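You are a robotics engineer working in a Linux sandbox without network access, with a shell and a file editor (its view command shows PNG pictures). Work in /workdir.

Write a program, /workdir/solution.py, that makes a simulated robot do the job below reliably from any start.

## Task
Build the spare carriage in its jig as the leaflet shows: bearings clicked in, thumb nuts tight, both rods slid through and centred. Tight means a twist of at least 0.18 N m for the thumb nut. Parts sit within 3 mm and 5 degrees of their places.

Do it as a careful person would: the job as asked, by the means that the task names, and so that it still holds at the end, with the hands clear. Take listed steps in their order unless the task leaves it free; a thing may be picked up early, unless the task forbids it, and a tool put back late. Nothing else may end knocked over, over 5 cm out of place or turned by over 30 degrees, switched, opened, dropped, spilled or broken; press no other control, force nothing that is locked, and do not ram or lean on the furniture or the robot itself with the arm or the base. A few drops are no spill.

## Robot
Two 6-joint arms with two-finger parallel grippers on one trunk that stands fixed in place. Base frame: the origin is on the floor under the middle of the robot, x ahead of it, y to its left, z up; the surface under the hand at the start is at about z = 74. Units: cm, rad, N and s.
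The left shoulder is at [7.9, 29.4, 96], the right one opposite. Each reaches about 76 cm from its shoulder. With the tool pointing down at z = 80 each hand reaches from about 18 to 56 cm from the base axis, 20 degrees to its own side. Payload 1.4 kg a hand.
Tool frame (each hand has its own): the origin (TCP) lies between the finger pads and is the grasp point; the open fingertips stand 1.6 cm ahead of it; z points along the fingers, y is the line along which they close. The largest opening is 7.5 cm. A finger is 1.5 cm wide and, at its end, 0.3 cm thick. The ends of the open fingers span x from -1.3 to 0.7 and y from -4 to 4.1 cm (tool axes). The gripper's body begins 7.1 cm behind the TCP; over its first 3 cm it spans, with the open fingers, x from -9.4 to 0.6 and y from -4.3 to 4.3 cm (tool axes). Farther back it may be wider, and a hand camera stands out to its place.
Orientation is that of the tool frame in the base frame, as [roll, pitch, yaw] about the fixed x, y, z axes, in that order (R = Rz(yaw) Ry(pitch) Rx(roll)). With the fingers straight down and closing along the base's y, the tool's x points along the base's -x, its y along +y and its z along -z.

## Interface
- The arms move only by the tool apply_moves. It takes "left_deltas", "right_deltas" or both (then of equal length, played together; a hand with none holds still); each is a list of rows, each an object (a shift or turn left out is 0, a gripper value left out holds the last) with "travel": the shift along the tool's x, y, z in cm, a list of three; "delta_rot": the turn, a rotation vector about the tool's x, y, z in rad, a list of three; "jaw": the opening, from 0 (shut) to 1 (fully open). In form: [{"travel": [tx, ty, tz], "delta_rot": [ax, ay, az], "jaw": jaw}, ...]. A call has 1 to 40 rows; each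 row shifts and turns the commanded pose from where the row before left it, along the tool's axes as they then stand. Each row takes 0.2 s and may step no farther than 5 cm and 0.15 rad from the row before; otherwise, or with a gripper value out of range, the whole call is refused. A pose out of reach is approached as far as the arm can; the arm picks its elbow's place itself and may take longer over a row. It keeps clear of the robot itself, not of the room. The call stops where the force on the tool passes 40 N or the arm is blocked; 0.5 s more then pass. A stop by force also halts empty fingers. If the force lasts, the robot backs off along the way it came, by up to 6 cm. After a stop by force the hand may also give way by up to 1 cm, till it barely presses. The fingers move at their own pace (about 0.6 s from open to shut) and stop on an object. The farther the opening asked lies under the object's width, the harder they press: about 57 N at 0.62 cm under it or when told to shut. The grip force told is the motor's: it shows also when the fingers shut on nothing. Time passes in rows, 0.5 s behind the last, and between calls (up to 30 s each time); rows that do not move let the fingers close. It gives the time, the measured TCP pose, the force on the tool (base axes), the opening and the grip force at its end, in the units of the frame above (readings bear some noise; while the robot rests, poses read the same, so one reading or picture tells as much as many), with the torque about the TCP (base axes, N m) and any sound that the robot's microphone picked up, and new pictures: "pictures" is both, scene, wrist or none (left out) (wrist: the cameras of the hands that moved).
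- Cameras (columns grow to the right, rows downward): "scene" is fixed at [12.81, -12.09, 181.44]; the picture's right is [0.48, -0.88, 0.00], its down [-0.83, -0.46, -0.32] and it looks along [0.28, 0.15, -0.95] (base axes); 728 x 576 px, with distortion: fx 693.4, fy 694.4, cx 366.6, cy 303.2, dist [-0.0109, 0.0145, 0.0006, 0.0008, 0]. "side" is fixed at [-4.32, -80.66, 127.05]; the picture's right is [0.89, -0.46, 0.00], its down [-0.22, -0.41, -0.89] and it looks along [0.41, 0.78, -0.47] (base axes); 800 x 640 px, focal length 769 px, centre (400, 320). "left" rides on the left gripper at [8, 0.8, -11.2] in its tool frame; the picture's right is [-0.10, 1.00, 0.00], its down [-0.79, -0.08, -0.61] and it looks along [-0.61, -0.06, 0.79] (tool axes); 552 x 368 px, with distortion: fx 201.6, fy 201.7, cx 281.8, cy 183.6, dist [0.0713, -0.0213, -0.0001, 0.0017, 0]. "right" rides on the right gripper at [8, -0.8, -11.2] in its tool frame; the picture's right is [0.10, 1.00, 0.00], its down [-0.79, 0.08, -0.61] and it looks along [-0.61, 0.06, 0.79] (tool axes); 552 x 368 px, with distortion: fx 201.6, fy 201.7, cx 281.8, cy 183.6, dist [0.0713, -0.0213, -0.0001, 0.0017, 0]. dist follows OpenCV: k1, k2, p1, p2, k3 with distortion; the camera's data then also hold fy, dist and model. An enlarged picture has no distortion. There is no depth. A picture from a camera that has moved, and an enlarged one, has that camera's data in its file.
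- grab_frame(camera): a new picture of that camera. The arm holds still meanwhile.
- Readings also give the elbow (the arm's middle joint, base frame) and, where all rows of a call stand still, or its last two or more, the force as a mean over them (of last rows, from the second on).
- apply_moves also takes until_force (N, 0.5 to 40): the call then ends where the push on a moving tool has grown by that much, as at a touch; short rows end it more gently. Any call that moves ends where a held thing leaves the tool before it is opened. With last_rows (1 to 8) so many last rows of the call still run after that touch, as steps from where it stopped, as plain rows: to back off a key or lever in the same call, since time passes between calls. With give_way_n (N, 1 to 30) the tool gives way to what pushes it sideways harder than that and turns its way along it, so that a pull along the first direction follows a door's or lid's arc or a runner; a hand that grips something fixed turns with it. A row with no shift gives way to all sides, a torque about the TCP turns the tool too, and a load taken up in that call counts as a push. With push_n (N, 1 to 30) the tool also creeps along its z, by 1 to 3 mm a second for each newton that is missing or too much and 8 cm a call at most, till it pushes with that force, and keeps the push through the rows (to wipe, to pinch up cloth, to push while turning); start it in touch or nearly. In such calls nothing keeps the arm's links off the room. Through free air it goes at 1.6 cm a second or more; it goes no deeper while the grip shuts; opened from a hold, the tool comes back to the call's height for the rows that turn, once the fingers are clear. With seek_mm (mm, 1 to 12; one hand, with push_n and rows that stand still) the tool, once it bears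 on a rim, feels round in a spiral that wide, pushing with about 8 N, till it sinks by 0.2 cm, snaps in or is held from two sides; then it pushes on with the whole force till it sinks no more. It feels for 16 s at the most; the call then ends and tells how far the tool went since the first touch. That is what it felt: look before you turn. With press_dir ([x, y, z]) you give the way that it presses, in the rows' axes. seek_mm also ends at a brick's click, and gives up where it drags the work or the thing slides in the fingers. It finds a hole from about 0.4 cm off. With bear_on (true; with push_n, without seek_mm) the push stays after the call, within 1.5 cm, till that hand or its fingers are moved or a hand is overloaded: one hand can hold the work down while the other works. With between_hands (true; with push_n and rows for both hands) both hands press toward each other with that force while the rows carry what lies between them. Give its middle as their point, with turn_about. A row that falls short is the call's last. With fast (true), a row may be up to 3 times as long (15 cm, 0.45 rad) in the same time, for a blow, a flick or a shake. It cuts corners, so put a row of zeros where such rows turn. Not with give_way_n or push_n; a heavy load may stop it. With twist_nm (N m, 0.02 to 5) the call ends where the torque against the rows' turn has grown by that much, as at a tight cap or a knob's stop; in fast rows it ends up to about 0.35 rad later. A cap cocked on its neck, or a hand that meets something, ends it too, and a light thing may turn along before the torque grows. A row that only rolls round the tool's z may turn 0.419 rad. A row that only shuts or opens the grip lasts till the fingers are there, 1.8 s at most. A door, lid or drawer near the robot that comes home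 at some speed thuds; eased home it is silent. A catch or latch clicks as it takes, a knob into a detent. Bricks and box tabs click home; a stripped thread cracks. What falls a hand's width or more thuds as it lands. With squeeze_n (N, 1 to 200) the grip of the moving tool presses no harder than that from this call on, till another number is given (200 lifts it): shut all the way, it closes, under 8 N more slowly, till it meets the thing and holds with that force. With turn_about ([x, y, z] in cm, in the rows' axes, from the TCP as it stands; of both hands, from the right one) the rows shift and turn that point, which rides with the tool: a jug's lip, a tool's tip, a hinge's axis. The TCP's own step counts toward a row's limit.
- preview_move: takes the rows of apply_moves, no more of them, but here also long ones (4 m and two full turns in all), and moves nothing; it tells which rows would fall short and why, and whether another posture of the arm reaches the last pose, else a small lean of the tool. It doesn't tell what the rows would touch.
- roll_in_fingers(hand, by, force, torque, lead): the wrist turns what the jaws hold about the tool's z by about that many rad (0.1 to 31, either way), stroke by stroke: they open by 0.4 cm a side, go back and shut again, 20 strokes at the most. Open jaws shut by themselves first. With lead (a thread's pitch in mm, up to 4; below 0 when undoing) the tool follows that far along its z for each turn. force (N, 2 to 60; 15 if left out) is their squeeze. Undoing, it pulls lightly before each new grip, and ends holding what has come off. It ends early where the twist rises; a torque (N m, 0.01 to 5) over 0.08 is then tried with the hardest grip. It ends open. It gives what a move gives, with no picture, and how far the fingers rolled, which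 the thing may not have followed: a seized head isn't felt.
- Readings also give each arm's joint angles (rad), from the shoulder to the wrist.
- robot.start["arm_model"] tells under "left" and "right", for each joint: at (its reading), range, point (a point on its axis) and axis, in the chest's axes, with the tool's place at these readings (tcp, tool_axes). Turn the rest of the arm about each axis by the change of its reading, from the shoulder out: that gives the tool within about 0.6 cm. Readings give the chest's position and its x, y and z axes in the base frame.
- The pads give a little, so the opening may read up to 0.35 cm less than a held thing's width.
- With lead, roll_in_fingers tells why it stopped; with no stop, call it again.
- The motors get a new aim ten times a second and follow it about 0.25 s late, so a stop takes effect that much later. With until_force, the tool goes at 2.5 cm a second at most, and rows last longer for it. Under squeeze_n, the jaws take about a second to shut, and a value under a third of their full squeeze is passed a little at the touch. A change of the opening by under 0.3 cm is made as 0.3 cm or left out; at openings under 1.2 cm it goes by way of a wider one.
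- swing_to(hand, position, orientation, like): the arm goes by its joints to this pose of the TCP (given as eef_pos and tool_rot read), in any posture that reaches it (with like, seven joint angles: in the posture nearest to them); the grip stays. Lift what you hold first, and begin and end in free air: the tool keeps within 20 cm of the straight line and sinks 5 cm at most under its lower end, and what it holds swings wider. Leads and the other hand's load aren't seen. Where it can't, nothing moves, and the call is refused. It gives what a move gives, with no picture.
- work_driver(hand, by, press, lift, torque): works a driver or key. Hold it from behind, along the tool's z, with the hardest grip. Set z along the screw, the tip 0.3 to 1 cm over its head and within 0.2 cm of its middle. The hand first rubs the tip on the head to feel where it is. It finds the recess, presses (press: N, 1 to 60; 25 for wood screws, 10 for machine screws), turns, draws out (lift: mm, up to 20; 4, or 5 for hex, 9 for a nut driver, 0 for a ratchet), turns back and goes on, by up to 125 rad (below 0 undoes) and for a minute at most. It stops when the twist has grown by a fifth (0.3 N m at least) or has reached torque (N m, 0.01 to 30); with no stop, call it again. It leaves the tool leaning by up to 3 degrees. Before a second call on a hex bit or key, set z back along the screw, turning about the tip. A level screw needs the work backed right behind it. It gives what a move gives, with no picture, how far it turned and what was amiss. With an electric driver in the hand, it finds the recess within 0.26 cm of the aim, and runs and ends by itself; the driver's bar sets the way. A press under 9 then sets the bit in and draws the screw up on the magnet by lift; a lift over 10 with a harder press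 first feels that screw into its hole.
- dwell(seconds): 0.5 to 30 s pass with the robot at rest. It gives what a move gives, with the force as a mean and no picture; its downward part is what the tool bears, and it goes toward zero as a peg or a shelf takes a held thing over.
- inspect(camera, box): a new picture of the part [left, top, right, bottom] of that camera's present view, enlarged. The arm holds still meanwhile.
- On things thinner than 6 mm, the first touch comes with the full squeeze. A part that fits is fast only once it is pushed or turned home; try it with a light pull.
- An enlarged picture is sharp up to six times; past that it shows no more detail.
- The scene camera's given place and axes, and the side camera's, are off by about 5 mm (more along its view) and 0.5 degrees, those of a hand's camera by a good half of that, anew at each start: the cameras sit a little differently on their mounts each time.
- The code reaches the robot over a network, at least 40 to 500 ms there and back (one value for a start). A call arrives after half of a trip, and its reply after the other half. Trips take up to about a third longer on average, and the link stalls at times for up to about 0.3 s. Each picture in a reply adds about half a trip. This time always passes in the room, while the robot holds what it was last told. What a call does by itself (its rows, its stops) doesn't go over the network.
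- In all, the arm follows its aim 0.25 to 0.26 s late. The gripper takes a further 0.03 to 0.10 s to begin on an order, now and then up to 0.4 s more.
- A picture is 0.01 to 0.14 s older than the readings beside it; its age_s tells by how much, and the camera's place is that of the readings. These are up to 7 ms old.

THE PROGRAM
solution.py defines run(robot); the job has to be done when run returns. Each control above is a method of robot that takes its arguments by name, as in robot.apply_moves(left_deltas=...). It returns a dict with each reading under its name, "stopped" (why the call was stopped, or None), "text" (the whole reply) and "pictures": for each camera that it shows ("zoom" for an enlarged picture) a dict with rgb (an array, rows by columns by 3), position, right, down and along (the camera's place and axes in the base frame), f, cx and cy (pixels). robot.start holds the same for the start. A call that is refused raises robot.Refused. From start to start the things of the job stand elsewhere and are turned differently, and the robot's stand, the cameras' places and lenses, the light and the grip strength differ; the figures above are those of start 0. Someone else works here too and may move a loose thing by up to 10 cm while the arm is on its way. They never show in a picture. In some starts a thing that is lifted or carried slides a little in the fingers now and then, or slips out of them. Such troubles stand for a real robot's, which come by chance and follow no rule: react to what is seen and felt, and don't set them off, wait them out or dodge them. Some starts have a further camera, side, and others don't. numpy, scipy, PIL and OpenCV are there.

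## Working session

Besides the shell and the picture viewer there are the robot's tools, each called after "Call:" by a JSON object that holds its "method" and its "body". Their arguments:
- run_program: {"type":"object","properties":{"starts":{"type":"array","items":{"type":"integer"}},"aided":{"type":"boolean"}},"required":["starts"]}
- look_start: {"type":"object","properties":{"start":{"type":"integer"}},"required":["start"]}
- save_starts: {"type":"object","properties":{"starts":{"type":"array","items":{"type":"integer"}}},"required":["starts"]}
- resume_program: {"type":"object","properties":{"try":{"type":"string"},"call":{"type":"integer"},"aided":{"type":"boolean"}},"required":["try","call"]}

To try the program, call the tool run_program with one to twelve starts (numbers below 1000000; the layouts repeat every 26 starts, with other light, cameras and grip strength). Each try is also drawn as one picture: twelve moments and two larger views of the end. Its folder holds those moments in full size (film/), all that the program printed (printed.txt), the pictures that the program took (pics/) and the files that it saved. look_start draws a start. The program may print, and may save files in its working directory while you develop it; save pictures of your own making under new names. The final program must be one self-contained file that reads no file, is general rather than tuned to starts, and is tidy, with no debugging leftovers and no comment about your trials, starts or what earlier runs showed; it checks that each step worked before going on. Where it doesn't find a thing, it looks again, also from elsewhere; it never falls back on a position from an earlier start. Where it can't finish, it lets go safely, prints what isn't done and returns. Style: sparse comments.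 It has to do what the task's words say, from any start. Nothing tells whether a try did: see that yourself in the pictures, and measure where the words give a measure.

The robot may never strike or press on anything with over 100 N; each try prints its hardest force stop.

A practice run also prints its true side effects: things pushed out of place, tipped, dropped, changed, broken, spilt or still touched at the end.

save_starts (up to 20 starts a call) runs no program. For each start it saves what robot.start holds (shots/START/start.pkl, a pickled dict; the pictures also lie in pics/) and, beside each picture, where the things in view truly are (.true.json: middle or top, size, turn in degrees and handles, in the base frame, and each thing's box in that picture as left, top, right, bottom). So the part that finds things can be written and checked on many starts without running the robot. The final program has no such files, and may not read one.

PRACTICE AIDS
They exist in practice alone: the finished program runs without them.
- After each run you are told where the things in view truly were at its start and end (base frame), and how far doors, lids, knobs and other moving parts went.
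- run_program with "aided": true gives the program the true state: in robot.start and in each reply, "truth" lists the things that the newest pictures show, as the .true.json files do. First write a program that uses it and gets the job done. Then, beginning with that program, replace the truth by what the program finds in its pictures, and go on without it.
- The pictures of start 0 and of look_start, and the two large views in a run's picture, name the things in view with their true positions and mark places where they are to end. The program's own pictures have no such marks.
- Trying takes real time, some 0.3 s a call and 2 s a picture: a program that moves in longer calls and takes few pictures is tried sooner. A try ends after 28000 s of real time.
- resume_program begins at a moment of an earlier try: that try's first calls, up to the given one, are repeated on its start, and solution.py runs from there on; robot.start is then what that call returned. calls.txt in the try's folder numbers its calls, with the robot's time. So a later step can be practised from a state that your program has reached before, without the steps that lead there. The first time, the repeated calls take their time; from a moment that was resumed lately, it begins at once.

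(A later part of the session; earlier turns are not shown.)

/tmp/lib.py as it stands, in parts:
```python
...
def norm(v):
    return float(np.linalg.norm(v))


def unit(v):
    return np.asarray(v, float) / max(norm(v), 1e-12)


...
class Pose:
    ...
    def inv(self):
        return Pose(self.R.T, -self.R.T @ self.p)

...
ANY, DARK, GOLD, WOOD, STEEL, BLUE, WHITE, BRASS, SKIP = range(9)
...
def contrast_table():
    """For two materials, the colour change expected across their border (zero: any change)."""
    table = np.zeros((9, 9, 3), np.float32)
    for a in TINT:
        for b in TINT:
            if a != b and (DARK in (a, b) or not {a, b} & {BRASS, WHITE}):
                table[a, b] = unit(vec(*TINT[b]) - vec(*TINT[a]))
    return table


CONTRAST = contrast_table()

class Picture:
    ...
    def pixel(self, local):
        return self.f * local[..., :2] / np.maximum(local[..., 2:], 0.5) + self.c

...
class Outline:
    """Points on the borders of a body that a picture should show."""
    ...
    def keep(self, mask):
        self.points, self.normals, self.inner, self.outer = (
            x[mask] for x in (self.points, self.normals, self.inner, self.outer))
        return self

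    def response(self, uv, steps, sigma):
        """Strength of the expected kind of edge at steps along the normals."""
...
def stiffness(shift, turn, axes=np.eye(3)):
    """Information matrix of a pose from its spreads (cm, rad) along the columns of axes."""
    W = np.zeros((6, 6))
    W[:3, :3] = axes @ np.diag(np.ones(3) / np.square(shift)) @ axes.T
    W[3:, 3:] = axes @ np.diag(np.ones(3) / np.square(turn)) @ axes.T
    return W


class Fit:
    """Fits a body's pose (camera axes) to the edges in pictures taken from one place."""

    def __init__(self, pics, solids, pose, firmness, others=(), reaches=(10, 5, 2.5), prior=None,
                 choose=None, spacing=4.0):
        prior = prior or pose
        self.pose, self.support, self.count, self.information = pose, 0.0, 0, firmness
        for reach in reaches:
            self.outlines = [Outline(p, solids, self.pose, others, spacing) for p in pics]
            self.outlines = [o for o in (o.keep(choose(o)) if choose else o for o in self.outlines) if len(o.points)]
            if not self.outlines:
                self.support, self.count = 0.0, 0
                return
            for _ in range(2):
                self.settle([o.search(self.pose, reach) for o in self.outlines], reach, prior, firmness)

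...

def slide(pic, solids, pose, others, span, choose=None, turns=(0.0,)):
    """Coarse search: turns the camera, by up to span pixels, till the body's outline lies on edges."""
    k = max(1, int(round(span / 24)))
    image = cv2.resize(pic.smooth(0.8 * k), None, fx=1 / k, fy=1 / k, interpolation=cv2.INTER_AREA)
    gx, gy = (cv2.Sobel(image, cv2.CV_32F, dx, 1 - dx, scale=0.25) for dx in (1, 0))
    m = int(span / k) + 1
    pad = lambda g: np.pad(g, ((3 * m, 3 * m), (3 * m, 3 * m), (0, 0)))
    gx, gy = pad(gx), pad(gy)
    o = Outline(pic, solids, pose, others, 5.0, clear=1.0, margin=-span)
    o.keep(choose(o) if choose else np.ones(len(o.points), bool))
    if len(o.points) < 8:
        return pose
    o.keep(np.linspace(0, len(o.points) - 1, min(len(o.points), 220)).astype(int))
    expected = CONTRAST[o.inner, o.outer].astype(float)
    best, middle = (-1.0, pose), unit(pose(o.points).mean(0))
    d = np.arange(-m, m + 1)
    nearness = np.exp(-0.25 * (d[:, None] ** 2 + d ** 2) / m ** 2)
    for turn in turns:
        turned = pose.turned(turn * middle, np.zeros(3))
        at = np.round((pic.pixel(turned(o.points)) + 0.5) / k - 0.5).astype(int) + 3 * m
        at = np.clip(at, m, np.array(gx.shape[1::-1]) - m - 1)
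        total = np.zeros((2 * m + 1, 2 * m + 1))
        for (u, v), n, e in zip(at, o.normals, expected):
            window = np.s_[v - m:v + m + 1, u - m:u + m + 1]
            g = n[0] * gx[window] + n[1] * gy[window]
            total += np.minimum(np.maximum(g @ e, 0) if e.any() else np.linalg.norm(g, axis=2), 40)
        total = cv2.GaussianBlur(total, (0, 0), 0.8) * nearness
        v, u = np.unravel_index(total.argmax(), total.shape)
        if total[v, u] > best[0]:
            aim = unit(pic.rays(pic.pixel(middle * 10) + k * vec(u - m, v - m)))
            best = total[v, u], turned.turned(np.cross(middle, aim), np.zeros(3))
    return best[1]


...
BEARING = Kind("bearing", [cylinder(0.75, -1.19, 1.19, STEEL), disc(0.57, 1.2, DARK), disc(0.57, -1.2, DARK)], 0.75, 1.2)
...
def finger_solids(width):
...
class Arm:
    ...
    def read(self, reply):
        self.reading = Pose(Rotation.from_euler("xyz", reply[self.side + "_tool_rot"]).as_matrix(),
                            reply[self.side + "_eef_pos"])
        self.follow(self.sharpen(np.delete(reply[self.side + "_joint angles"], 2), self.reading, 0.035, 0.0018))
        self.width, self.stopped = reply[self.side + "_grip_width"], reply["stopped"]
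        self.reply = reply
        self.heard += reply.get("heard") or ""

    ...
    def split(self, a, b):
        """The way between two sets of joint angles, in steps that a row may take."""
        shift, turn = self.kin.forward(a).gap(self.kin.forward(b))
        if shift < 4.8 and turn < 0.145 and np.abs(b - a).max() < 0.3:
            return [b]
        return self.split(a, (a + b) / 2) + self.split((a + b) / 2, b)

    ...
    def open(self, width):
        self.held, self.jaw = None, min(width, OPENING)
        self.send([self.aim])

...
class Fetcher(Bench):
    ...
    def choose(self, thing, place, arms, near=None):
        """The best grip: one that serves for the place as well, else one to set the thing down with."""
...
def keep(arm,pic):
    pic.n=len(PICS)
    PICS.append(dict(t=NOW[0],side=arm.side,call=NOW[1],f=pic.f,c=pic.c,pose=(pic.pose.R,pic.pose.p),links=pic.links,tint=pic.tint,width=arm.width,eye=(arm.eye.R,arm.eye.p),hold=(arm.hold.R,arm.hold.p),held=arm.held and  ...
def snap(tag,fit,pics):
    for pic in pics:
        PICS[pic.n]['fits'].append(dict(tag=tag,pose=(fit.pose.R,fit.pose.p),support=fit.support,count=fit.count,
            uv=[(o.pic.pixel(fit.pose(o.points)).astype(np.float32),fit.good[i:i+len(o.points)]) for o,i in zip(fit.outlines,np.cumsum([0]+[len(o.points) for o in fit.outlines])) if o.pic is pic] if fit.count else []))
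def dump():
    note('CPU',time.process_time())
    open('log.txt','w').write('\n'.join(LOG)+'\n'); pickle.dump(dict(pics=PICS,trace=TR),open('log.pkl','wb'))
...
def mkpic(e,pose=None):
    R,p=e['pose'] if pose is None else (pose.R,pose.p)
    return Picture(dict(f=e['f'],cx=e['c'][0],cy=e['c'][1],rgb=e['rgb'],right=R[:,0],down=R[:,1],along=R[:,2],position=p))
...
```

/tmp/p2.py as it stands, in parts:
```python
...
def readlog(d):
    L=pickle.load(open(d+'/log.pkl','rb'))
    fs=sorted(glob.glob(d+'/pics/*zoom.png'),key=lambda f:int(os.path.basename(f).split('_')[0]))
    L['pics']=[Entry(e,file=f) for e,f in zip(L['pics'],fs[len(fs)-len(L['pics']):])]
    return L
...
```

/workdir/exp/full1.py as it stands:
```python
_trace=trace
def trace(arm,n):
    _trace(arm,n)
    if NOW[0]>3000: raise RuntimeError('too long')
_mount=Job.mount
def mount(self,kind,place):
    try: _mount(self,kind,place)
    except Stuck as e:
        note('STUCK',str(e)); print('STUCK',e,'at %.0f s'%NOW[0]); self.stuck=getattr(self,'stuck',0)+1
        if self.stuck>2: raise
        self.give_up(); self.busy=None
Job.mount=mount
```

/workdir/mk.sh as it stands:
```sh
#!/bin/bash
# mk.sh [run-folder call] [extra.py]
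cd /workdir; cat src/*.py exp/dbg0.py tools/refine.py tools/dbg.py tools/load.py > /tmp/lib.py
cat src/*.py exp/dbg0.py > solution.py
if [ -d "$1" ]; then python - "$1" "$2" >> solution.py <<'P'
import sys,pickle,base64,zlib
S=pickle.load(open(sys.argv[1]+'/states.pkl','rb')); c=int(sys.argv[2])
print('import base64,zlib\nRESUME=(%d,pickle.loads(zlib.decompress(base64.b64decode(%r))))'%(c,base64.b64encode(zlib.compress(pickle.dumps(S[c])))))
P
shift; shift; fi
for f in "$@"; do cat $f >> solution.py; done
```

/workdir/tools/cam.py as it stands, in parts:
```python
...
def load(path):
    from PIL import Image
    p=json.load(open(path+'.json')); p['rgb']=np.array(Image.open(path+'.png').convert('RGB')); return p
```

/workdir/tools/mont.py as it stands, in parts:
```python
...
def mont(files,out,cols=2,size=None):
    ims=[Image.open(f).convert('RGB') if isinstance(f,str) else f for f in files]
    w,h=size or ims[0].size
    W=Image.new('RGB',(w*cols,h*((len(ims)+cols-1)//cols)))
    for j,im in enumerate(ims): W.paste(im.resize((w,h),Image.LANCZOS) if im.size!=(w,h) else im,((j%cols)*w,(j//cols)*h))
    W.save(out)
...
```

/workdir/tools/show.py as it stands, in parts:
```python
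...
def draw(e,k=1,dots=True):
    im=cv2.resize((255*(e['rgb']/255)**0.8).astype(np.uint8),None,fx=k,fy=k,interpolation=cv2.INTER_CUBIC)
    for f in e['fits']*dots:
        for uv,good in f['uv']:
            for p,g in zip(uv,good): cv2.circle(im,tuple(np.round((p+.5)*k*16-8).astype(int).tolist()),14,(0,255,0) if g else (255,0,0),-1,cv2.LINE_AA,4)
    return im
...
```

```bash
cd /workdir && cat tools/load.py tools/lg.sh tools/show2.py; cat src/a_geom.py | sed -n 1,110p; ls runs | tail -20
```

```text
def mkpic(e,pose=None):
    R,p=e['pose'] if pose is None else (pose.R,pose.p)
    return Picture(dict(f=e['f'],cx=e['c'][0],cy=e['c'][1],rgb=e['rgb'],right=R[:,0],down=R[:,1],along=R[:,2],position=p))
def load10(n):
    L=pickle.load(open(f'/workdir/runs/010_start{n}/log.pkl','rb')); jig=Pose(*L[-1]['jig']); out=[]
    for side in('left','right'):
        a=Arm.__new__(Arm); a.kin=Kinematics(side,vec(6,30 if side=='left' else -30,96)); a.side=side
        a.errors=[e for e in L if e['tag']=='cal' and e['side']==side][-1]['errors']
        for e in L:
            if e.get('side')==side and 'rgb' in e:
                pic=mkpic(e,a.model(e['q'],a.errors)@Pose(*e['eye'])); pic.tint=vec(-.16,-.2); pic.tag=e['tag']; pic.side=side; pic.hand=(finger_solids(e['width']),Pose(*e['eye']).inv()); out.append(pic)
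    return jig,out
def loadrun(name,call=None,only=None):
    import glob
    d=glob.glob('/workdir/runs/'+name+'*')[0]
    import sys; sys.path.insert(0,'/workdir/tools'); from pics import readlog
    L=readlog(d); pics=[]
    for i,e in enumerate(L['pics']):
        if only is not None and i not in only: pics.append(None); continue
        pic=mkpic(e); pic.tint=e['tint']; pic.links=e['links']; pic.side=e['side']; pic.eye=Pose(*e['eye']); pic.hand=(finger_solids(e['width']),pic.eye.inv()); pic.e=e; pic.n=i; pics.append(pic)
    PICS[:]=[dict(fits=[]) for _ in pics]
    S=pickle.load(open(d+'/states.pkl','rb'))
    job,extra=restore(None,S[call or min(S)])
    return job,pics,L
#!/bin/bash
# lg.sh RUN t0 t1 : the log without clutter
grep -v "travel\|  seen \|part \|text [a-z]* stops so far: [0-9]*$" runs/$1*/log.txt | awk -v a=${2:-0} -v b=${3:-99999} '$1>=a && $1<=b' | cut -c1-${4:-170}
import sys,pickle,glob,numpy as np,cv2
from PIL import Image
sys.path.insert(0,'/workdir/tools'); from mont import mont; from show import draw; from pics import readlog
ims=[];C={}
for a in sys.argv[1:]:
    r,a=a.split(':')
    if r not in C: C[r]=readlog(glob.glob('/workdir/runs/*'+r+'*')[-1] if '_' in r else sorted(glob.glob('/workdir/runs/*start'+r))[-1])['pics']
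    i=int(a.rstrip('n')); im=draw(C[r][i],1,not a.endswith('n')); cv2.putText(im,r+':'+str(i),(5,25),0,0.7,(255,255,0),2); ims.append(Image.fromarray(im))
mont(ims,'/tmp/o.png',2 if len(ims)<=4 else 3,None if len(ims)<=4 else (500,337))
import contextlib
import copy
import functools
import itertools
import math

import cv2
import numpy as np
from scipy import ndimage, spatial
from scipy.spatial.transform import Rotation

# ---------------------------------------------------------------- geometry

RAD = math.pi / 180
UP = np.array([0.0, 0.0, 1.0])
TABLE = 74.0


def vec(*a):
    return np.array(a, float)


def norm(v):
    return float(np.linalg.norm(v))


def unit(v):
    return np.asarray(v, float) / max(norm(v), 1e-12)


def cross(a, b):
    return vec(a[1] * b[2] - a[2] * b[1], a[2] * b[0] - a[0] * b[2], a[0] * b[1] - a[1] * b[0])


def ramp(x, low, high):
    return np.clip((x - low) / (high - low), 0, 1)


def rot(v):
    return cv2.Rodrigues(np.asarray(v, float).reshape(3, 1))[0]


def rotvec(R):
    return Rotation.from_matrix(R).as_rotvec()


def wrap(a, period=2 * math.pi):
    return (a + period / 2) % period - period / 2


def level(angle):
    return vec(math.cos(angle), math.sin(angle), 0)


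def swing(a, b):
    """The shortest turn from direction a to direction b."""
    return unit(cross(a, b)) * math.atan2(norm(cross(a, b)), a @ b)


def about(axis):
    """Axes whose z is this direction."""
    x = unit(cross(axis, UP)) if abs(axis[2]) < 0.999 else unit(cross(vec(0, 1, 0), axis))
    return np.stack([x, cross(axis, x), axis], 1)


class Pose:
    def __init__(self, R=None, p=None):
        self.R = np.eye(3) if R is None else np.array(R, float)
        self.p = np.zeros(3) if p is None else np.array(p, float)

    def __matmul__(self, other):
        R = self.R @ other.R
        return Pose(1.5 * R - 0.5 * R @ R.T @ R, self.R @ other.p + self.p)

    def __call__(self, points):
        return np.asarray(points, float) @ self.R.T + self.p

    def inv(self):
        return Pose(self.R.T, -self.R.T @ self.p)

    def moved(self, shift):
        return Pose(self.R, self.p + shift)

    def turned(self, v, about=None):
        about = self.p if about is None else about
        Q = rot(v)
        return Pose(Q @ self.R, about + Q @ (self.p - about))

    def toward(self, other, t):
        return Pose(self.R @ rot(t * rotvec(self.R.T @ other.R)), self.p + t * (other.p - self.p))

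    def gap(self, other):
        return norm(other.p - self.p), norm(rotvec(self.R.T @ other.R))


def tool_axes(yaw, tilt, roll=0.0):
    """Fingers down, leaning toward the heading `yaw` by `tilt`, the camera on the other side."""
    down = np.diag([-1.0, 1.0, -1.0])
    return rot([0, 0, yaw]) @ rot([0, -tilt, 0]) @ down @ rot([0, 0, roll])


# ---------------------------------------------------------------- arm kinematics

SHOULDER, UPPER, FORE, WRIST, ELBOW_SET = 2.0, 26.4, 25.225, 7.4, 0.24
FLANGE = vec(4.4, 0, 16.63)
LIMITS = np.array([[-2.583, 3.019], [-1.535, 2.059], [0.035, 3.054],
                   [-1.535, 1.535], [0.035, 3.106], [-2.059, 2.059]])
MIRROR = np.diag([1.0, -1.0, 1.0])


022_start4171
022_start4174
022_start4176
022_start4178
022_start4182
022_start4185
023_start5200
023_start5201
023_start5203
023_start5205
023_start5206
023_start5209
023_start5210
023_start5211
023_start5214
023_start5219
023_start5222
023_start5225
024_start5211
025_start5211
```

```bash
cd /workdir && ./mk.sh exp/full1.py && cat > /tmp/md.py <<'E'
exec(open('/tmp/lib.py').read())
import sys,glob,time
sys.path.insert(0,'/workdir/tools'); from pics import readlog
from multiprocessing import Pool
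def one(d):
    out=[]
    L=readlog(d); log=[l for l in open(d+'/log.txt') if ' measure ' in l or (' held ' in l and 'CHECK' not in l)]
    for i,e in enumerate(L['pics']):
        for f in e['fits']:
            if f['tag'] in('measure','held'):
                kind=[l for l in log if ('c%d '%e['call']) in l or ('c%d '%(e['call']+1)) in l]
                if not kind or 'bearing' not in kind[0]: continue
                pic=mkpic(e); eye=Pose(*e['eye']); pic.hand=(finger_solids(e['width']),eye.inv())
                pose=Pose(*f['pose']); res=[]
                for s in (0.88,0.94,1,1.06,1.12):
                    st=Pose(pose.R,pose.p*s); scale=pic.f/norm(st.p)
                    fit=Fit([pic],BEARING.solids,st,stiffness(0.4,0.12),[pic.hand],(max(0.08*scale,4),3,2.5))
                    res.append((fit.support,fit.count,norm(fit.pose.p)-norm(pose.p)))
                b=max(res)
                out.append('%s:%d %s old %.2f %d | '%(d[-4:],i,f['tag'],f['support'],f['count'])+' '.join('%.2f(%+.1f)'%(r[0],r[2]) for r in res)+(' <<<' if abs(b[2])>0.3 else ''))
    return out
with Pool(6) as p:
    R=sum(p.map(one,sorted(glob.glob('/workdir/runs/023*'))),[])
print(len(R)); 
for r in R:
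    if '<<<' in r or float(r.split()[3])<0.7: print(r)
E
nproc; time python /tmp/md.py
```

```text
2
348
5200:39 held old 0.77 96 | 0.42(-1.6) 0.75(-0.1) 0.76(+0.0) 0.87(+0.8) 0.68(+1.6) <<<
5200:53 measure old 0.44 182 | 0.12(-1.8) 0.42(-0.5) 0.45(-0.0) 0.43(+0.3) 0.28(+1.8)
5200:55 measure old 0.46 197 | 0.13(-1.8) 0.40(-0.7) 0.44(-0.1) 0.21(+0.9) 0.38(+1.6)
5200:57 measure old 0.28 140 | 0.14(-1.8) 0.32(-0.6) 0.30(+0.1) 0.38(+0.9) 0.22(+2.1) <<<
5201:44 measure old 0.67 190 | 0.22(-1.9) 0.65(-0.0) 0.62(+0.0) 0.56(+0.1) 0.45(+2.2)
5201:53 measure old 0.62 181 | 0.35(-1.7) 0.73(-0.4) 0.56(-0.0) 0.60(+0.1) 0.36(+1.2) <<<
5203:26 measure old 0.51 232 | 0.45(-1.8) 0.51(-0.9) 0.53(-0.1) 0.50(+0.8) 0.47(+1.3)
5203:27 held old 0.65 183 | 0.65(-1.8) 0.56(-1.3) 0.74(+0.1) 0.72(+0.1) 0.56(+2.6)
5205:26 measure old 0.43 244 | 0.29(-1.7) 0.35(-1.3) 0.42(+0.3) 0.52(+1.0) 0.49(+1.5) <<<
5205:29 measure old 0.80 188 | 0.68(-1.5) 0.59(-0.0) 0.62(+0.0) 0.74(+0.7) 0.71(+0.7) <<<
5205:35 held old 0.77 142 | 0.13(-1.5) 0.76(-0.1) 0.77(+0.1) 0.77(+0.3) 0.91(+0.8) <<<
5205:48 held old 0.77 125 | 0.58(-1.5) 0.78(-0.0) 0.78(+0.0) 0.87(+0.5) 0.61(+1.5) <<<
5205:59 held old 0.88 123 | 0.32(-1.8) 0.74(-0.2) 0.91(+0.5) 0.67(+0.5) 0.34(+1.2) <<<
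5205:64 measure old 0.55 178 | 0.19(-2.0) 0.58(-0.0) 0.56(+0.0) 0.55(+0.7) 0.40(+1.9)
5205:70 measure old 0.19 244 | 0.13(-1.9) 0.20(-0.9) 0.18(+0.2) 0.21(+1.1) 0.22(+1.6) <<<
5205:84 measure old 0.46 125 | 0.53(-2.2) 0.47(-1.0) 0.53(-0.1) 0.42(+1.0) 0.38(+2.2)
5205:115 measure old 0.35 238 | 0.35(-2.4) 0.36(-1.0) 0.43(+0.3) 0.51(+1.5) 0.51(+1.8) <<<
5205:130 measure old 0.37 241 | 0.35(-2.2) 0.36(-0.5) 0.37(-0.2) 0.48(+1.8) 0.53(+2.1) <<<
5206:26 measure old 0.48 242 | 0.45(-1.8) 0.53(-0.9) 0.48(-0.0) 0.50(+0.9) 0.47(+1.0) <<<
5206:37 measure old 0.57 172 | 0.41(-1.6) 0.62(-0.3) 0.52(-0.0) 0.71(+0.3) 0.60(+2.4)
5206:41 held old 0.61 146 | 0.22(-1.5) 0.55(-0.6) 0.67(+0.3) 0.71(+0.9) 0.58(+1.1) <<<
5206:43 held old 0.85 155 | 0.38(-1.6) 0.82(-0.5) 0.84(-0.0) 0.82(+0.2) 0.85(+0.3) <<<
5206:48 measure old 0.35 139 | 0.28(-2.1) 0.31(-1.0) 0.32(-0.1) 0.30(+0.9) 0.38(+1.9) <<<
5206:52 held old 0.67 137 | 0.56(-1.2) 0.71(-1.0) 0.55(+0.2) 0.61(+0.1) 0.43(+2.0) <<<
5206:60 measure old 0.50 228 | 0.43(-1.8) 0.52(-0.9) 0.51(-0.0) 0.51(+0.9) 0.50(+1.0) <<<
5206:61 held old 0.58 201 | 0.39(-2.0) 0.57(-0.0) 0.56(-0.1) 0.42(+0.6) 0.42(+1.6)
5209:39 measure old 0.70 104 | 0.24(-1.9) 0.49(-0.8) 0.57(-0.0) 0.57(+1.0) 0.52(+1.9) <<<
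5209:40 measure old 0.75 71 | 0.49(-1.7) 0.62(-0.8) 0.47(-0.7) 0.31(+0.7) 0.54(+1.7) <<<
5209:47 measure old 0.77 118 | 0.32(-1.8) 0.53(-0.8) 0.52(-0.0) 0.53(+0.5) 0.54(+1.7) <<<
5209:50 held old 0.82 131 | 0.27(-2.0) 0.85(-0.0) 0.86(+0.0) 0.84(+0.1) 0.88(+0.4) <<<
5209:53 held old 0.69 131 | 0.19(-1.7) 0.68(-0.5) 0.68(-0.0) 0.71(+0.2) 0.64(+1.2)
5209:63 measure old 0.74 94 | 0.36(-1.9) 0.57(-1.0) 0.52(-0.1) 0.48(+0.8) 0.38(+1.4) <<<
5209:85 measure old 0.72 99 | 0.40(-1.7) 0.46(-0.7) 0.48(+0.2) 0.62(+1.0) 0.66(+1.6) <<<
5209:102 measure old 0.91 46 | 0.54(-2.0) 0.67(-0.7) 0.68(-0.7) 0.44(+0.9) 0.36(+1.9) <<<
5209:104 held old 0.46 142 | 0.24(-1.9) 0.41(-1.0) 0.47(+0.0) 0.35(+0.9) 0.24(+1.8)
5209:106 held old 0.41 111 | 0.25(-1.6) 0.33(-0.9) 0.40(-0.3) 0.39(+0.9) 0.27(+1.8)
5209:107 held old 0.68 114 | 0.26(-2.2) 0.62(-0.6) 0.68(-0.1) 0.34(+0.2) 0.41(+2.1)
5209:113 held old 0.49 118 | 0.39(-1.2) 0.49(-1.1) 0.54(-0.1) 0.43(+0.8) 0.38(+1.8)
5209:120 measure old 0.64 193 | 0.43(-1.7) 0.70(-1.0) 0.64(-0.0) 0.65(+0.3) 0.49(+1.6) <<<
5209:124 held old 0.74 121 | 0.40(-1.6) 0.78(-1.0) 0.73(-0.1) 0.62(+0.4) 0.67(+1.3) <<<
5209:149 measure old 0.68 190 | 0.50(-2.0) 0.87(-0.4) 0.68(+0.1) 0.67(+0.2) 0.57(+1.1) <<<
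5209:156 measure old 0.00 151 | 0.00(-2.0) 0.00(-1.0) 0.00(-0.0) 0.00(+1.0) 0.00(+2.0) <<<
5209:160 held old 0.45 125 | 0.29(-1.5) 0.84(-0.5) 0.36(+0.1) 0.67(+1.2) 0.74(+1.7) <<<
5209:182 measure old 0.06 99 | 0.02(-2.5) 0.05(-1.3) 0.06(+0.0) 0.04(+1.2) 0.06(+2.4) <<<
5209:209 measure old 0.23 149 | 0.23(-2.4) 0.21(-1.2) 0.21(-0.0) 0.26(+1.2) 0.05(+2.4) <<<
5209:212 measure old 0.48 119 | 0.39(-2.3) 0.34(-1.1) 0.51(-0.1) 0.49(+1.0) 0.24(+2.2)
5210:26 measure old 0.09 129 | 0.05(-2.1) 0.05(-1.0) 0.09(+0.0) 0.10(+1.1) 0.10(+2.0) <<<
5210:38 measure old 0.55 181 | 0.36(-1.8) 0.58(-0.5) 0.62(-0.0) 0.49(+0.2) 0.50(+1.6)
5210:39 held old 0.63 186 | 0.39(-1.3) 0.61(-0.2) 0.59(-0.2) 0.68(+0.9) 0.74(+0.9) <<<
5210:64 held old 0.76 141 | 0.35(-1.0) 0.80(-0.9) 0.93(+0.4) 0.74(+0.2) 0.83(+1.3) <<<
5210:78 measure old 0.65 107 | 0.69(-1.7) 0.66(-1.0) 0.43(-0.1) 0.47(+0.1) 0.28(+2.0) <<<
5210:79 measure old 0.60 126 | 0.47(-1.4) 0.57(-0.7) 0.68(-0.1) 0.66(+0.3) 0.65(+0.9)
5210:80 held old 0.69 188 | 0.53(-1.2) 0.54(-0.8) 0.70(+0.0) 0.66(+0.4) 0.61(+1.7)
5210:88 held old 0.70 130 | 0.27(-1.9) 0.69(-0.5) 0.82(+0.1) 0.92(+0.5) 0.71(+1.9) <<<
5210:96 measure old 0.29 202 | 0.17(-1.8) 0.31(-0.2) 0.33(-0.0) 0.24(+0.7) 0.24(+1.4)
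5210:98 measure old 0.43 160 | 0.05(-1.9) 0.31(-0.9) 0.39(-0.0) 0.43(+0.5) 0.43(+2.0) <<<
5210:100 measure old 0.55 179 | 0.51(-1.1) 0.46(-1.1) 0.62(+0.5) 0.68(+0.8) 0.82(+1.6) <<<
5211:36 held old 0.67 150 | 0.20(-1.5) 0.53(-0.0) 0.56(+0.0) 0.57(+0.5) 0.36(+1.7) <<<
5211:62 measure old 0.61 110 | 0.33(-2.0) 0.49(-0.9) 0.78(+0.1) 0.78(+0.6) 0.47(+1.3)
5211:73 measure old 0.77 148 | 0.37(-2.2) 0.63(-0.7) 0.71(-0.0) 0.82(+0.3) 0.60(+1.8) <<<
5214:39 measure old 0.41 189 | 0.34(-1.6) 0.38(-0.2) 0.39(-0.0) 0.39(+0.0) 0.09(+1.8)
5214:43 measure old 0.75 142 | 0.70(-1.4) 0.81(-0.8) 0.80(+0.5) 0.81(+0.7) 0.76(+0.7) <<<
5214:46 measure old 0.82 148 | 0.85(-1.2) 0.85(-0.6) 0.84(-0.2) 0.70(+1.1) 0.59(+1.2) <<<
5214:47 held old 0.74 149 | 0.81(-1.5) 0.76(-0.1) 0.74(-0.1) 0.75(+0.0) 0.74(+1.6) <<<
5214:49 held old 0.72 151 | 0.23(-2.0) 0.45(-0.5) 0.69(+0.6) 0.72(+0.7) 0.72(+0.8) <<<
5214:50 held old 0.69 144 | 0.83(-1.4) 0.50(-0.6) 0.73(+0.1) 0.59(+0.8) 0.46(+2.0) <<<
5214:52 held old 0.76 135 | 0.49(-2.1) 0.68(-0.4) 0.67(+0.1) 0.55(+0.8) 0.49(+2.0) <<<
5214:56 held old 0.61 135 | 0.30(-2.2) 0.62(-0.7) 0.58(-0.0) 0.60(+1.1) 0.58(+1.4) <<<
5214:63 measure old 0.34 116 | 0.18(-2.6) 0.29(-0.6) 0.27(-0.1) 0.28(+0.7) 0.26(+2.2) <<<
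5214:66 measure old 0.60 254 | 0.50(-1.2) 0.69(-1.0) 0.61(+0.0) 0.51(+0.8) 0.47(+1.0) <<<
5214:67 held old 0.48 220 | 0.44(-2.3) 0.45(-0.8) 0.48(-0.4) 0.35(+0.6) 0.34(+1.2) <<<
5214:78 measure old 0.41 166 | 0.19(-1.8) 0.43(-0.0) 0.44(-0.0) 0.29(+0.9) 0.26(+1.9)
5214:80 measure old 0.32 177 | 0.26(-1.6) 0.39(-0.4) 0.36(+0.0) 0.40(+0.1) 0.14(+1.7)
5214:122 measure old 0.43 202 | 0.19(-1.5) 0.38(-0.0) 0.42(-0.0) 0.39(-0.1) 0.27(+1.9)
5214:124 measure old 0.47 175 | 0.33(-1.5) 0.42(-0.0) 0.43(+0.0) 0.38(+0.1) 0.19(+1.8)
5214:126 measure old 0.40 187 | 0.26(-1.6) 0.42(-0.2) 0.42(-0.0) 0.39(+1.0) 0.27(+2.1)
5214:156 measure old 0.42 191 | 0.31(-1.4) 0.40(-0.0) 0.41(+0.0) 0.36(+0.8) 0.17(+1.8)
5214:158 measure old 0.38 177 | 0.18(-1.8) 0.37(-0.0) 0.35(+0.0) 0.36(+0.9) 0.24(+1.5)
5214:160 measure old 0.35 178 | 0.35(-1.6) 0.51(-0.1) 0.33(+0.0) 0.32(+0.8) 0.31(+1.9)
5214:190 measure old 0.38 175 | 0.33(-1.6) 0.38(-0.0) 0.39(-0.0) 0.37(+0.0) 0.14(+1.8)
5214:192 measure old 0.42 201 | 0.25(-1.9) 0.41(-0.0) 0.39(+0.0) 0.39(+0.0) 0.10(+1.8)
5214:194 measure old 0.38 177 | 0.25(-1.8) 0.39(-0.1) 0.38(-0.0) 0.36(+0.0) 0.18(+2.0)
5214:224 measure old 0.40 174 | 0.41(-1.6) 0.41(-0.1) 0.40(+0.0) 0.42(+0.0) 0.21(+1.8)
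5214:226 measure old 0.44 183 | 0.27(-2.4) 0.46(-0.1) 0.49(-0.1) 0.46(-0.0) 0.33(+1.8)
5214:228 measure old 0.42 176 | 0.31(-1.7) 0.48(-0.1) 0.57(-0.1) 0.54(-0.0) 0.29(+1.9)
5214:258 measure old 0.37 177 | 0.33(-1.7) 0.46(-0.1) 0.44(-0.0) 0.42(+0.0) 0.22(+1.8)
5214:260 measure old 0.40 183 | 0.24(-1.5) 0.40(-0.2) 0.41(+0.0) 0.39(+0.9) 0.25(+1.9)
5214:262 measure old 0.37 175 | 0.45(-1.5) 0.27(-0.6) 0.28(-0.3) 0.34(+0.0) 0.16(+1.9) <<<
5219:27 held old 0.46 136 | 0.41(-1.4) 0.56(-0.1) 0.49(-0.2) 0.35(+0.7) 0.25(+1.7)
5219:41 held old 0.64 147 | 0.39(-1.5) 0.84(-0.3) 0.86(-0.3) 0.86(-0.3) 0.66(+1.5)
5219:58 held old 0.66 183 | 0.24(-1.1) 0.82(-0.4) 0.80(-0.2) 0.87(-0.0) 0.30(+1.4)
5219:65 held old 0.69 158 | 0.39(-2.2) 0.77(-0.2) 0.72(+0.0) 0.51(+0.4) 0.35(+1.2)
5219:88 held old 0.81 154 | 0.13(-1.4) 0.82(-0.0) 0.82(-0.0) 0.86(+0.4) 0.87(+0.4) <<<
5222:44 measure old 0.61 250 | 0.46(-1.7) 0.60(-0.7) 0.57(+0.0) 0.52(+1.2) 0.50(+1.8) <<<
5222:51 measure old 0.88 169 | 0.26(-1.9) 0.73(-0.2) 0.76(-0.2) 0.80(+0.4) 0.79(+0.4) <<<
5222:54 held old 0.84 108 | 0.40(-1.5) 0.82(-0.4) 0.80(-0.2) 0.85(+0.6) 0.56(+2.0) <<<
5225:60 measure old 0.81 108 | 0.59(-1.5) 0.37(-0.8) 0.52(+0.3) 0.51(+0.3) 0.45(+1.6) <<<
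5225:61 measure old 0.64 73 | 0.60(-1.3) 0.80(-0.1) 0.79(+0.0) 0.72(+0.2) 0.31(+1.6)
5225:66 held old 0.80 139 | 0.21(-1.7) 0.66(-0.1) 0.71(-0.1) 0.83(+1.2) 0.61(+1.3) <<<
5225:68 held old 0.93 127 | 0.44(-1.5) 0.88(-0.3) 0.87(+0.3) 0.74(+0.3) 0.66(+1.2) <<<
5225:74 measure old 0.58 142 | 0.39(-1.7) 0.88(-0.0) 0.88(-0.1) 0.77(-0.2) 0.31(+1.9)
real	0m13.587s
user	0m25.401s
sys	0m0.486s
```

```bash
cd /workdir && python tools/show2.py 5200:53 5205:26 5206:26 5203:26 5214:39 5214:122 5210:100 5210:39 5222:44
```

```text
(no output)
```

View /tmp/o.png

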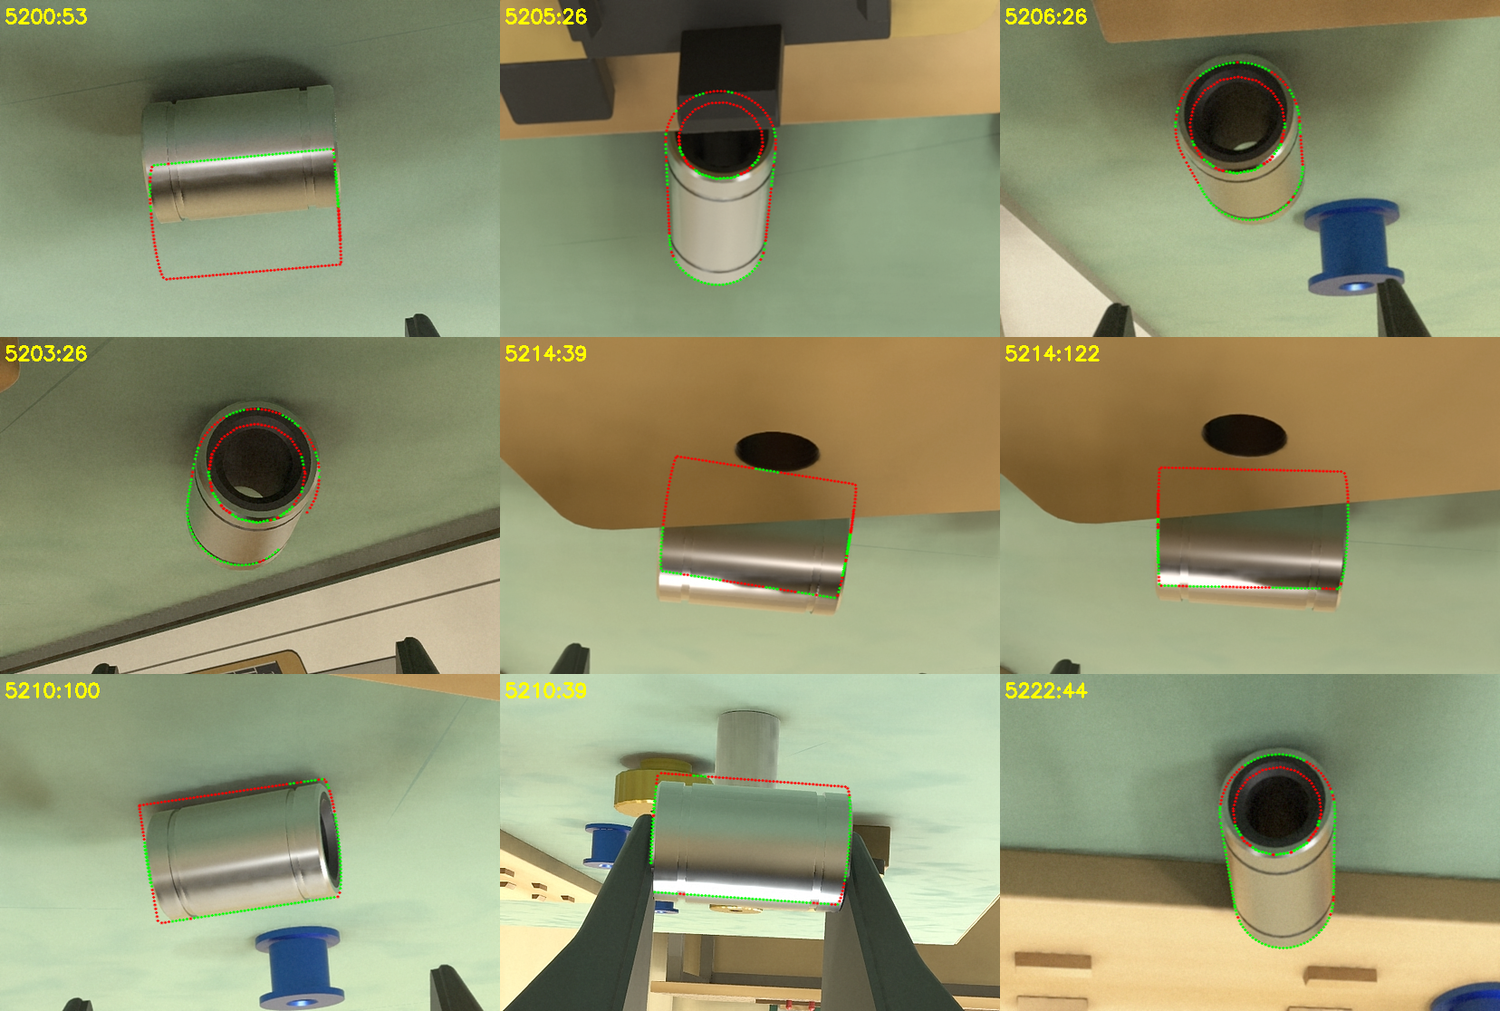

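```bash
cd /workdir && cat > /tmp/md2.py <<'E'
exec(open('/tmp/lib.py').read())
import sys,glob,time,os
sys.path.insert(0,'/workdir/tools'); from pics import readlog
if not os.path.exists('/tmp/bset.pkl'):
    S=[]
    for d in sorted(glob.glob('/workdir/runs/023*')):
        L=readlog(d); log=[l for l in open(d+'/log.txt') if ' measure ' in l or (' held ' in l and 'CHECK' not in l)]
        for i,e in enumerate(L['pics']):
            for f in e['fits']:
                if f['tag'] in('measure','held'):
                    kind=[l for l in log if ('c%d '%e['call']) in l or ('c%d '%(e['call']+1)) in l]
                    if not kind or 'bearing' not in kind[0] or f['support']<0.25 or (d.endswith('5214') and i>100): continue
                    S.append(('%s:%d'%(d[-4:],i),e,f))
    pickle.dump(S,open('/tmp/bset.pkl','wb')); print(len(S))
E
python /tmp/md2.py; python - <<'E'
import sys; sys.path.insert(0,'/workdir/tools'); from ed import *
f='/workdir/src/b_vision.py'
sub(f,'''    return table


CONTRAST''','''    table[DARK, STEEL] = unit(np.ones(3))
    return table


CONTRAST''')
sub(f,"def slide(pic, solids, pose, others, span, choose=None, turns=(0.0,)):","def slide(pic, solids, pose, others, span, turns=(0.0,), full=40):")
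sub(f,"    o.keep(choose(o) if choose else np.ones(len(o.points), bool))\n","")
sub(f,"np.linalg.norm(g, axis=2), 40)","np.linalg.norm(g, axis=2), full)")
E
grep -n "choose" src/b_vision.py src/e_find.py src/g_bench.py src/i_job.py src/d_arm.py; cat tools/show.py | head -30; cat tools/mont.py
```

```text
328
src/b_vision.py:232:                 choose=None, spacing=4.0):
src/b_vision.py:237:            self.outlines = [o for o in (o.keep(choose(o)) if choose else o for o in self.outlines) if len(o.points)]
"""show.py RUN out idx... : pictures from log.pkl with the fits drawn"""
import sys,pickle,numpy as np,cv2
from PIL import Image
sys.path.insert(0,'/workdir/tools'); from mont import mont
def draw(e,k=1,dots=True):
    im=cv2.resize((255*(e['rgb']/255)**0.8).astype(np.uint8),None,fx=k,fy=k,interpolation=cv2.INTER_CUBIC)
    for f in e['fits']*dots:
        for uv,good in f['uv']:
            for p,g in zip(uv,good): cv2.circle(im,tuple(np.round((p+.5)*k*16-8).astype(int).tolist()),14,(0,255,0) if g else (255,0,0),-1,cv2.LINE_AA,4)
    return im
if __name__=='__main__':
    import glob
    from pics import readlog
    L=readlog(glob.glob('/workdir/runs/'+sys.argv[1]+'*')[0])['pics']
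    if len(sys.argv)==2:
        for i,e in enumerate(L): print(i,round(e['t']),e['side'],round(e['f']),e['held'],[(f['tag'],round(f['support'],2)) for f in e['fits']])
    else:
        ims=[]
        for a in sys.argv[2:]:
            i=int(a.rstrip('n')); im=draw(L[i],1,not a.endswith('n')); cv2.putText(im,str(i),(5,25),0,0.8,(255,255,0),2); ims.append(Image.fromarray(im))
        mont(ims,'/tmp/o.png',2 if len(ims)>1 else 1,None if len(ims)<=4 else (690,460))
import sys
from PIL import Image
def mont(files,out,cols=2,size=None):
    ims=[Image.open(f).convert('RGB') if isinstance(f,str) else f for f in files]
    w,h=size or ims[0].size
    W=Image.new('RGB',(w*cols,h*((len(ims)+cols-1)//cols)))
    for j,im in enumerate(ims): W.paste(im.resize((w,h),Image.LANCZOS) if im.size!=(w,h) else im,((j%cols)*w,(j//cols)*h))
    W.save(out)
if __name__=='__main__':
    mont(sys.argv[3:],sys.argv[1],int(sys.argv[2]))
```

```bash
cd /workdir && python - <<'E'
import sys; sys.path.insert(0,'/workdir/tools'); from ed import *
f='/workdir/src/b_vision.py'
sub(f,'''reaches=(10, 5, 2.5), prior=None,
                 choose=None, spacing=4.0):''','''reaches=(10, 5, 2.5), prior=None, spacing=4.0):''')
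sub(f,'''            self.outlines = [Outline(p, solids, self.pose, others, spacing) for p in pics]
            self.outlines = [o for o in (o.keep(choose(o)) if choose else o for o in self.outlines) if len(o.points)]
''','''            self.outlines = [o for o in (Outline(p, solids, self.pose, others, spacing) for p in pics) if len(o.points)]
''')
E
./mk.sh exp/full1.py; cat > /tmp/md3.py <<'E'
exec(open('/tmp/lib.py').read())
import sys,time
from multiprocessing import Pool
sys.path.insert(0,'/workdir/tools'); from mont import mont; from show import draw
from PIL import Image
S=pickle.load(open('/tmp/bset.pkl','rb'))
FULL=float(sys.argv[1]); CAP=float(sys.argv[2]); SPAN=float(sys.argv[3])
def search(self, pose, reach):
    uv = self.pic.pixel(pose(self.points))
    step = max(0.5, reach / 12)
    steps = np.arange(-reach - step, reach + 1.5 * step, step)
    r = self.response(uv, steps, 1.0 if reach < 8 else 1.8)
    peak = (r[:, 1:-1] >= r[:, :-2]) & (r[:, 1:-1] > r[:, 2:])
    cap=np.where(self.inner==STEEL,CAP,999)[:,None]
    merit = np.sqrt(np.minimum(r[:, 1:-1],cap)) * peak * np.exp(-0.5 * (steps[1:-1] / reach) ** 2)
    k, i = merit.argmax(1) + 1, np.arange(len(uv))
    left, mid, right = r[i, k - 1], r[i, k], r[i, k + 1]
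    shift = steps[k] + step * np.clip(0.5 * (right - left) / np.maximum(2 * mid - left - right, 1e-6), -1, 1)
    trust = np.clip((mid - 4) / 20, 0, 1) * (merit.max(1) > 0)
    return uv + shift[:, None] * self.normals, trust
Outline.search=search
def hunt(pic, solids, pose, firmness, others, span, depths=(1.0,0.95,1.05,0.9,1.1)):
    scale = pic.f / norm(pose.p)
    fits = [Fit([pic], solids, pose, firmness, others, (max(0.2*scale,6), max(0.08*scale,4), 3, 2.5))]
    for depth in depths:
        if max(f.support for f in fits) > 0.9: break
        start = slide(pic, solids, Pose(pose.R, depth * pose.p), others, int(span * scale), full=FULL)
        fits.append(Fit([pic], solids, start, firmness, others, (max(0.08*scale,4), 3, 2.5)))
    return max(fits, key=lambda f:f.support)
def one(s):
    name,e,f=s
    pic=mkpic(e); eye=Pose(*e['eye']); pic.hand=(finger_solids(e['width']),eye.inv()); pose=Pose(*f['pose'])
    fit=hunt(pic,BEARING.solids,pose,stiffness(0.4,0.12),[pic.hand],SPAN)
    pic.n=0; PICS[:]=[dict(fits=[])]; snap('x',fit,[pic])
    return name,f['tag'],f['support'],fit.support,norm(fit.pose.p)-norm(pose.p),norm(fit.pose.p-pose.p),PICS[0]['fits']
t=time.time()
with Pool(2) as p: R=p.map(one,S)
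a=np.array([r[2:6] for r in R]); print('%.0fs'%(time.time()-t),'mean',a[:,:2].mean(0),'<0.7',(a[:,:2]<0.7).sum(0),'moved',(a[:,3]>0.3).sum())
pickle.dump(R,open('/tmp/R.pkl','wb'))
E
for a in "14 999 0.8" "14 20 0.8" "25 20 0.8" "40 999 0.8" "14 20 0.5"; do python /tmp/md3.py $a; done
```

```text
17s mean [0.79 0.83] <0.7 [54 36] moved 75
17s mean [0.79 0.84] <0.7 [54 33] moved 84
17s mean [0.79 0.84] <0.7 [54 32] moved 84
18s mean [0.79 0.83] <0.7 [54 39] moved 79
17s mean [0.79 0.83] <0.7 [54 39] moved 85
```

```bash
cd /workdir && python /tmp/md3.py 18 20 0.8; cat > /tmp/md4.py <<'E'
import sys,pickle,numpy as np,cv2
sys.path.insert(0,'/workdir/tools'); from mont import mont; from show import draw
from PIL import Image
S=pickle.load(open('/tmp/bset.pkl','rb')); R=pickle.load(open('/tmp/R.pkl','rb'))
idx=[i for i,r in enumerate(R) if eval(sys.argv[1])]; print(len(idx))
ims=[]
for i in idx[int(sys.argv[2]):][:20]:
    e=dict(S[i][1]); e['fits']=R[i][6]; im=draw(e); cv2.putText(im,'%s %.2f>%.2f %+.1f'%(R[i][0],R[i][2],R[i][3],R[i][4]),(5,35),0,1.1,(255,255,0),2); ims.append(Image.fromarray(im))
mont(ims,'/tmp/o.png',4,(400,267))
E
python /tmp/md4.py "r[5]>0.55" 0
```

```text
17s mean [0.79 0.84] <0.7 [54 32] moved 83
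60Traceback (most recent call last):
  File "/tmp/md4.py", line 8, in <module>
    e=dict(S[i][1]); e['fits']=R[i][6]; im=draw(e); cv2.putText(im,'%s %.2f>%.2f %+.1f'%(R[i][0],R[i][2],R[i][3],R[i][4]),(5,35),0,1.1,(255,255,0),2); ims.append(Image.fromarray(im))
                                           ~~~~^^^
  File "/workdir/tools/show.py", line 6, in draw
    im=cv2.resize((255*(e['rgb']/255)**0.8).astype(np.uint8),None,fx=k,fy=k,interpolation=cv2.INTER_CUBIC)
                        ~^^^^^^^
KeyError: 'rgb'
```

View /tmp/o.png

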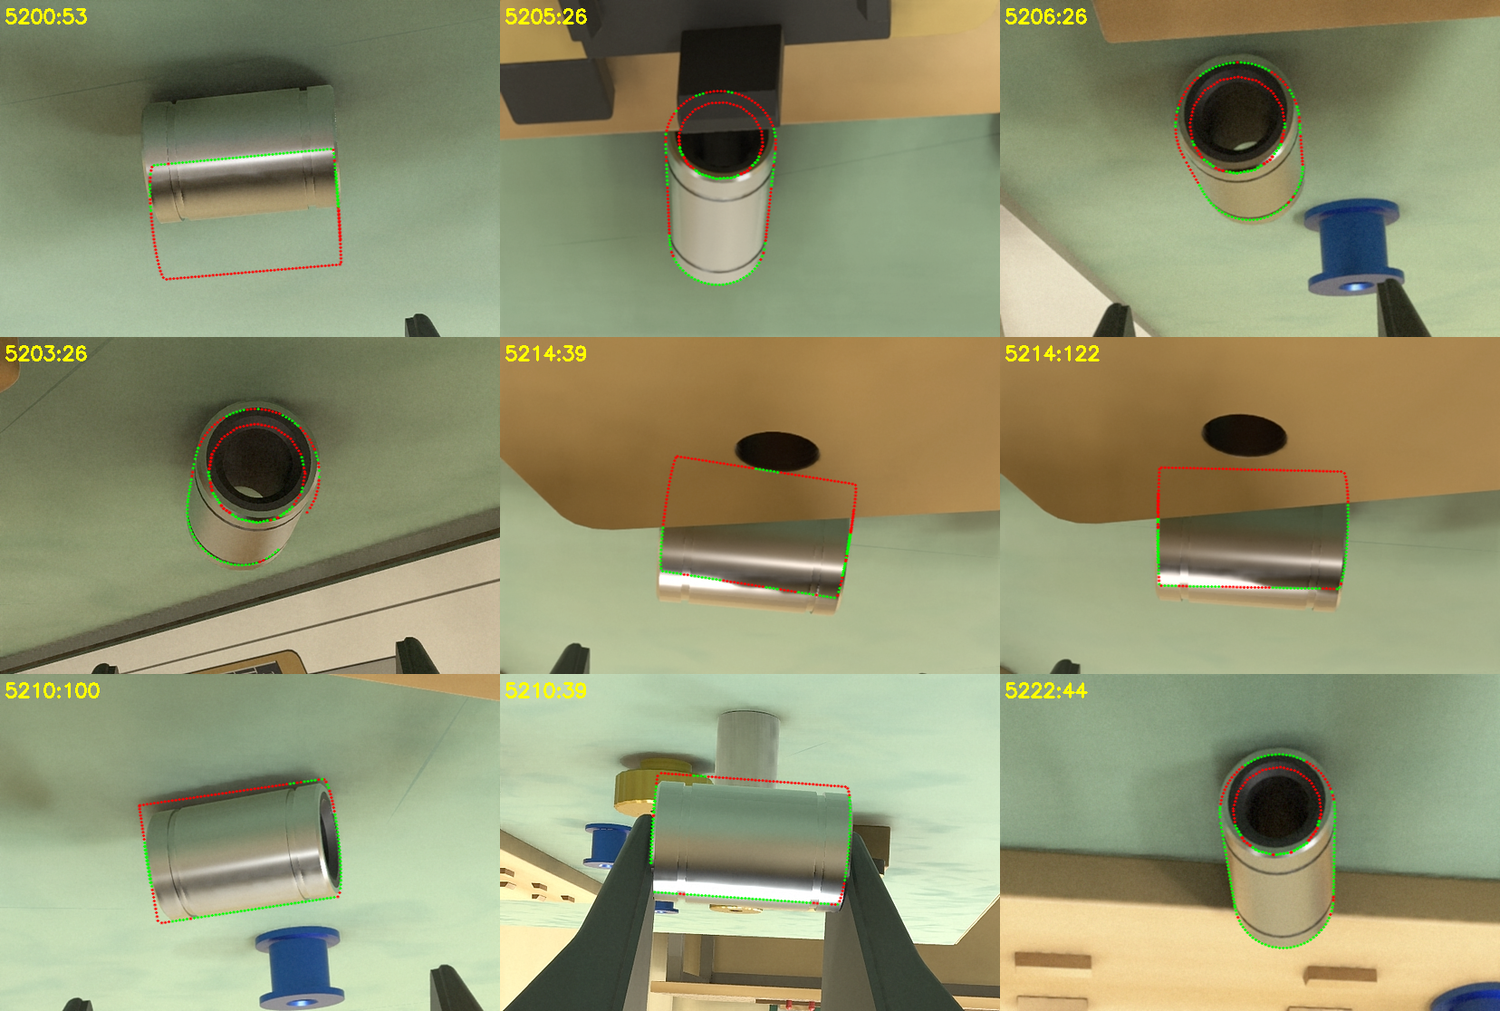

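```bash
cd /workdir && sed -i "s/e=dict(S\[i\]\[1\]); e\['fits'\]=R\[i\]\[6\]/e=dict(rgb=S[i][1]['rgb'],fits=R[i][6])/" /tmp/md4.py && python /tmp/md4.py "r[5]>0.55" 0
```

```text
60
```

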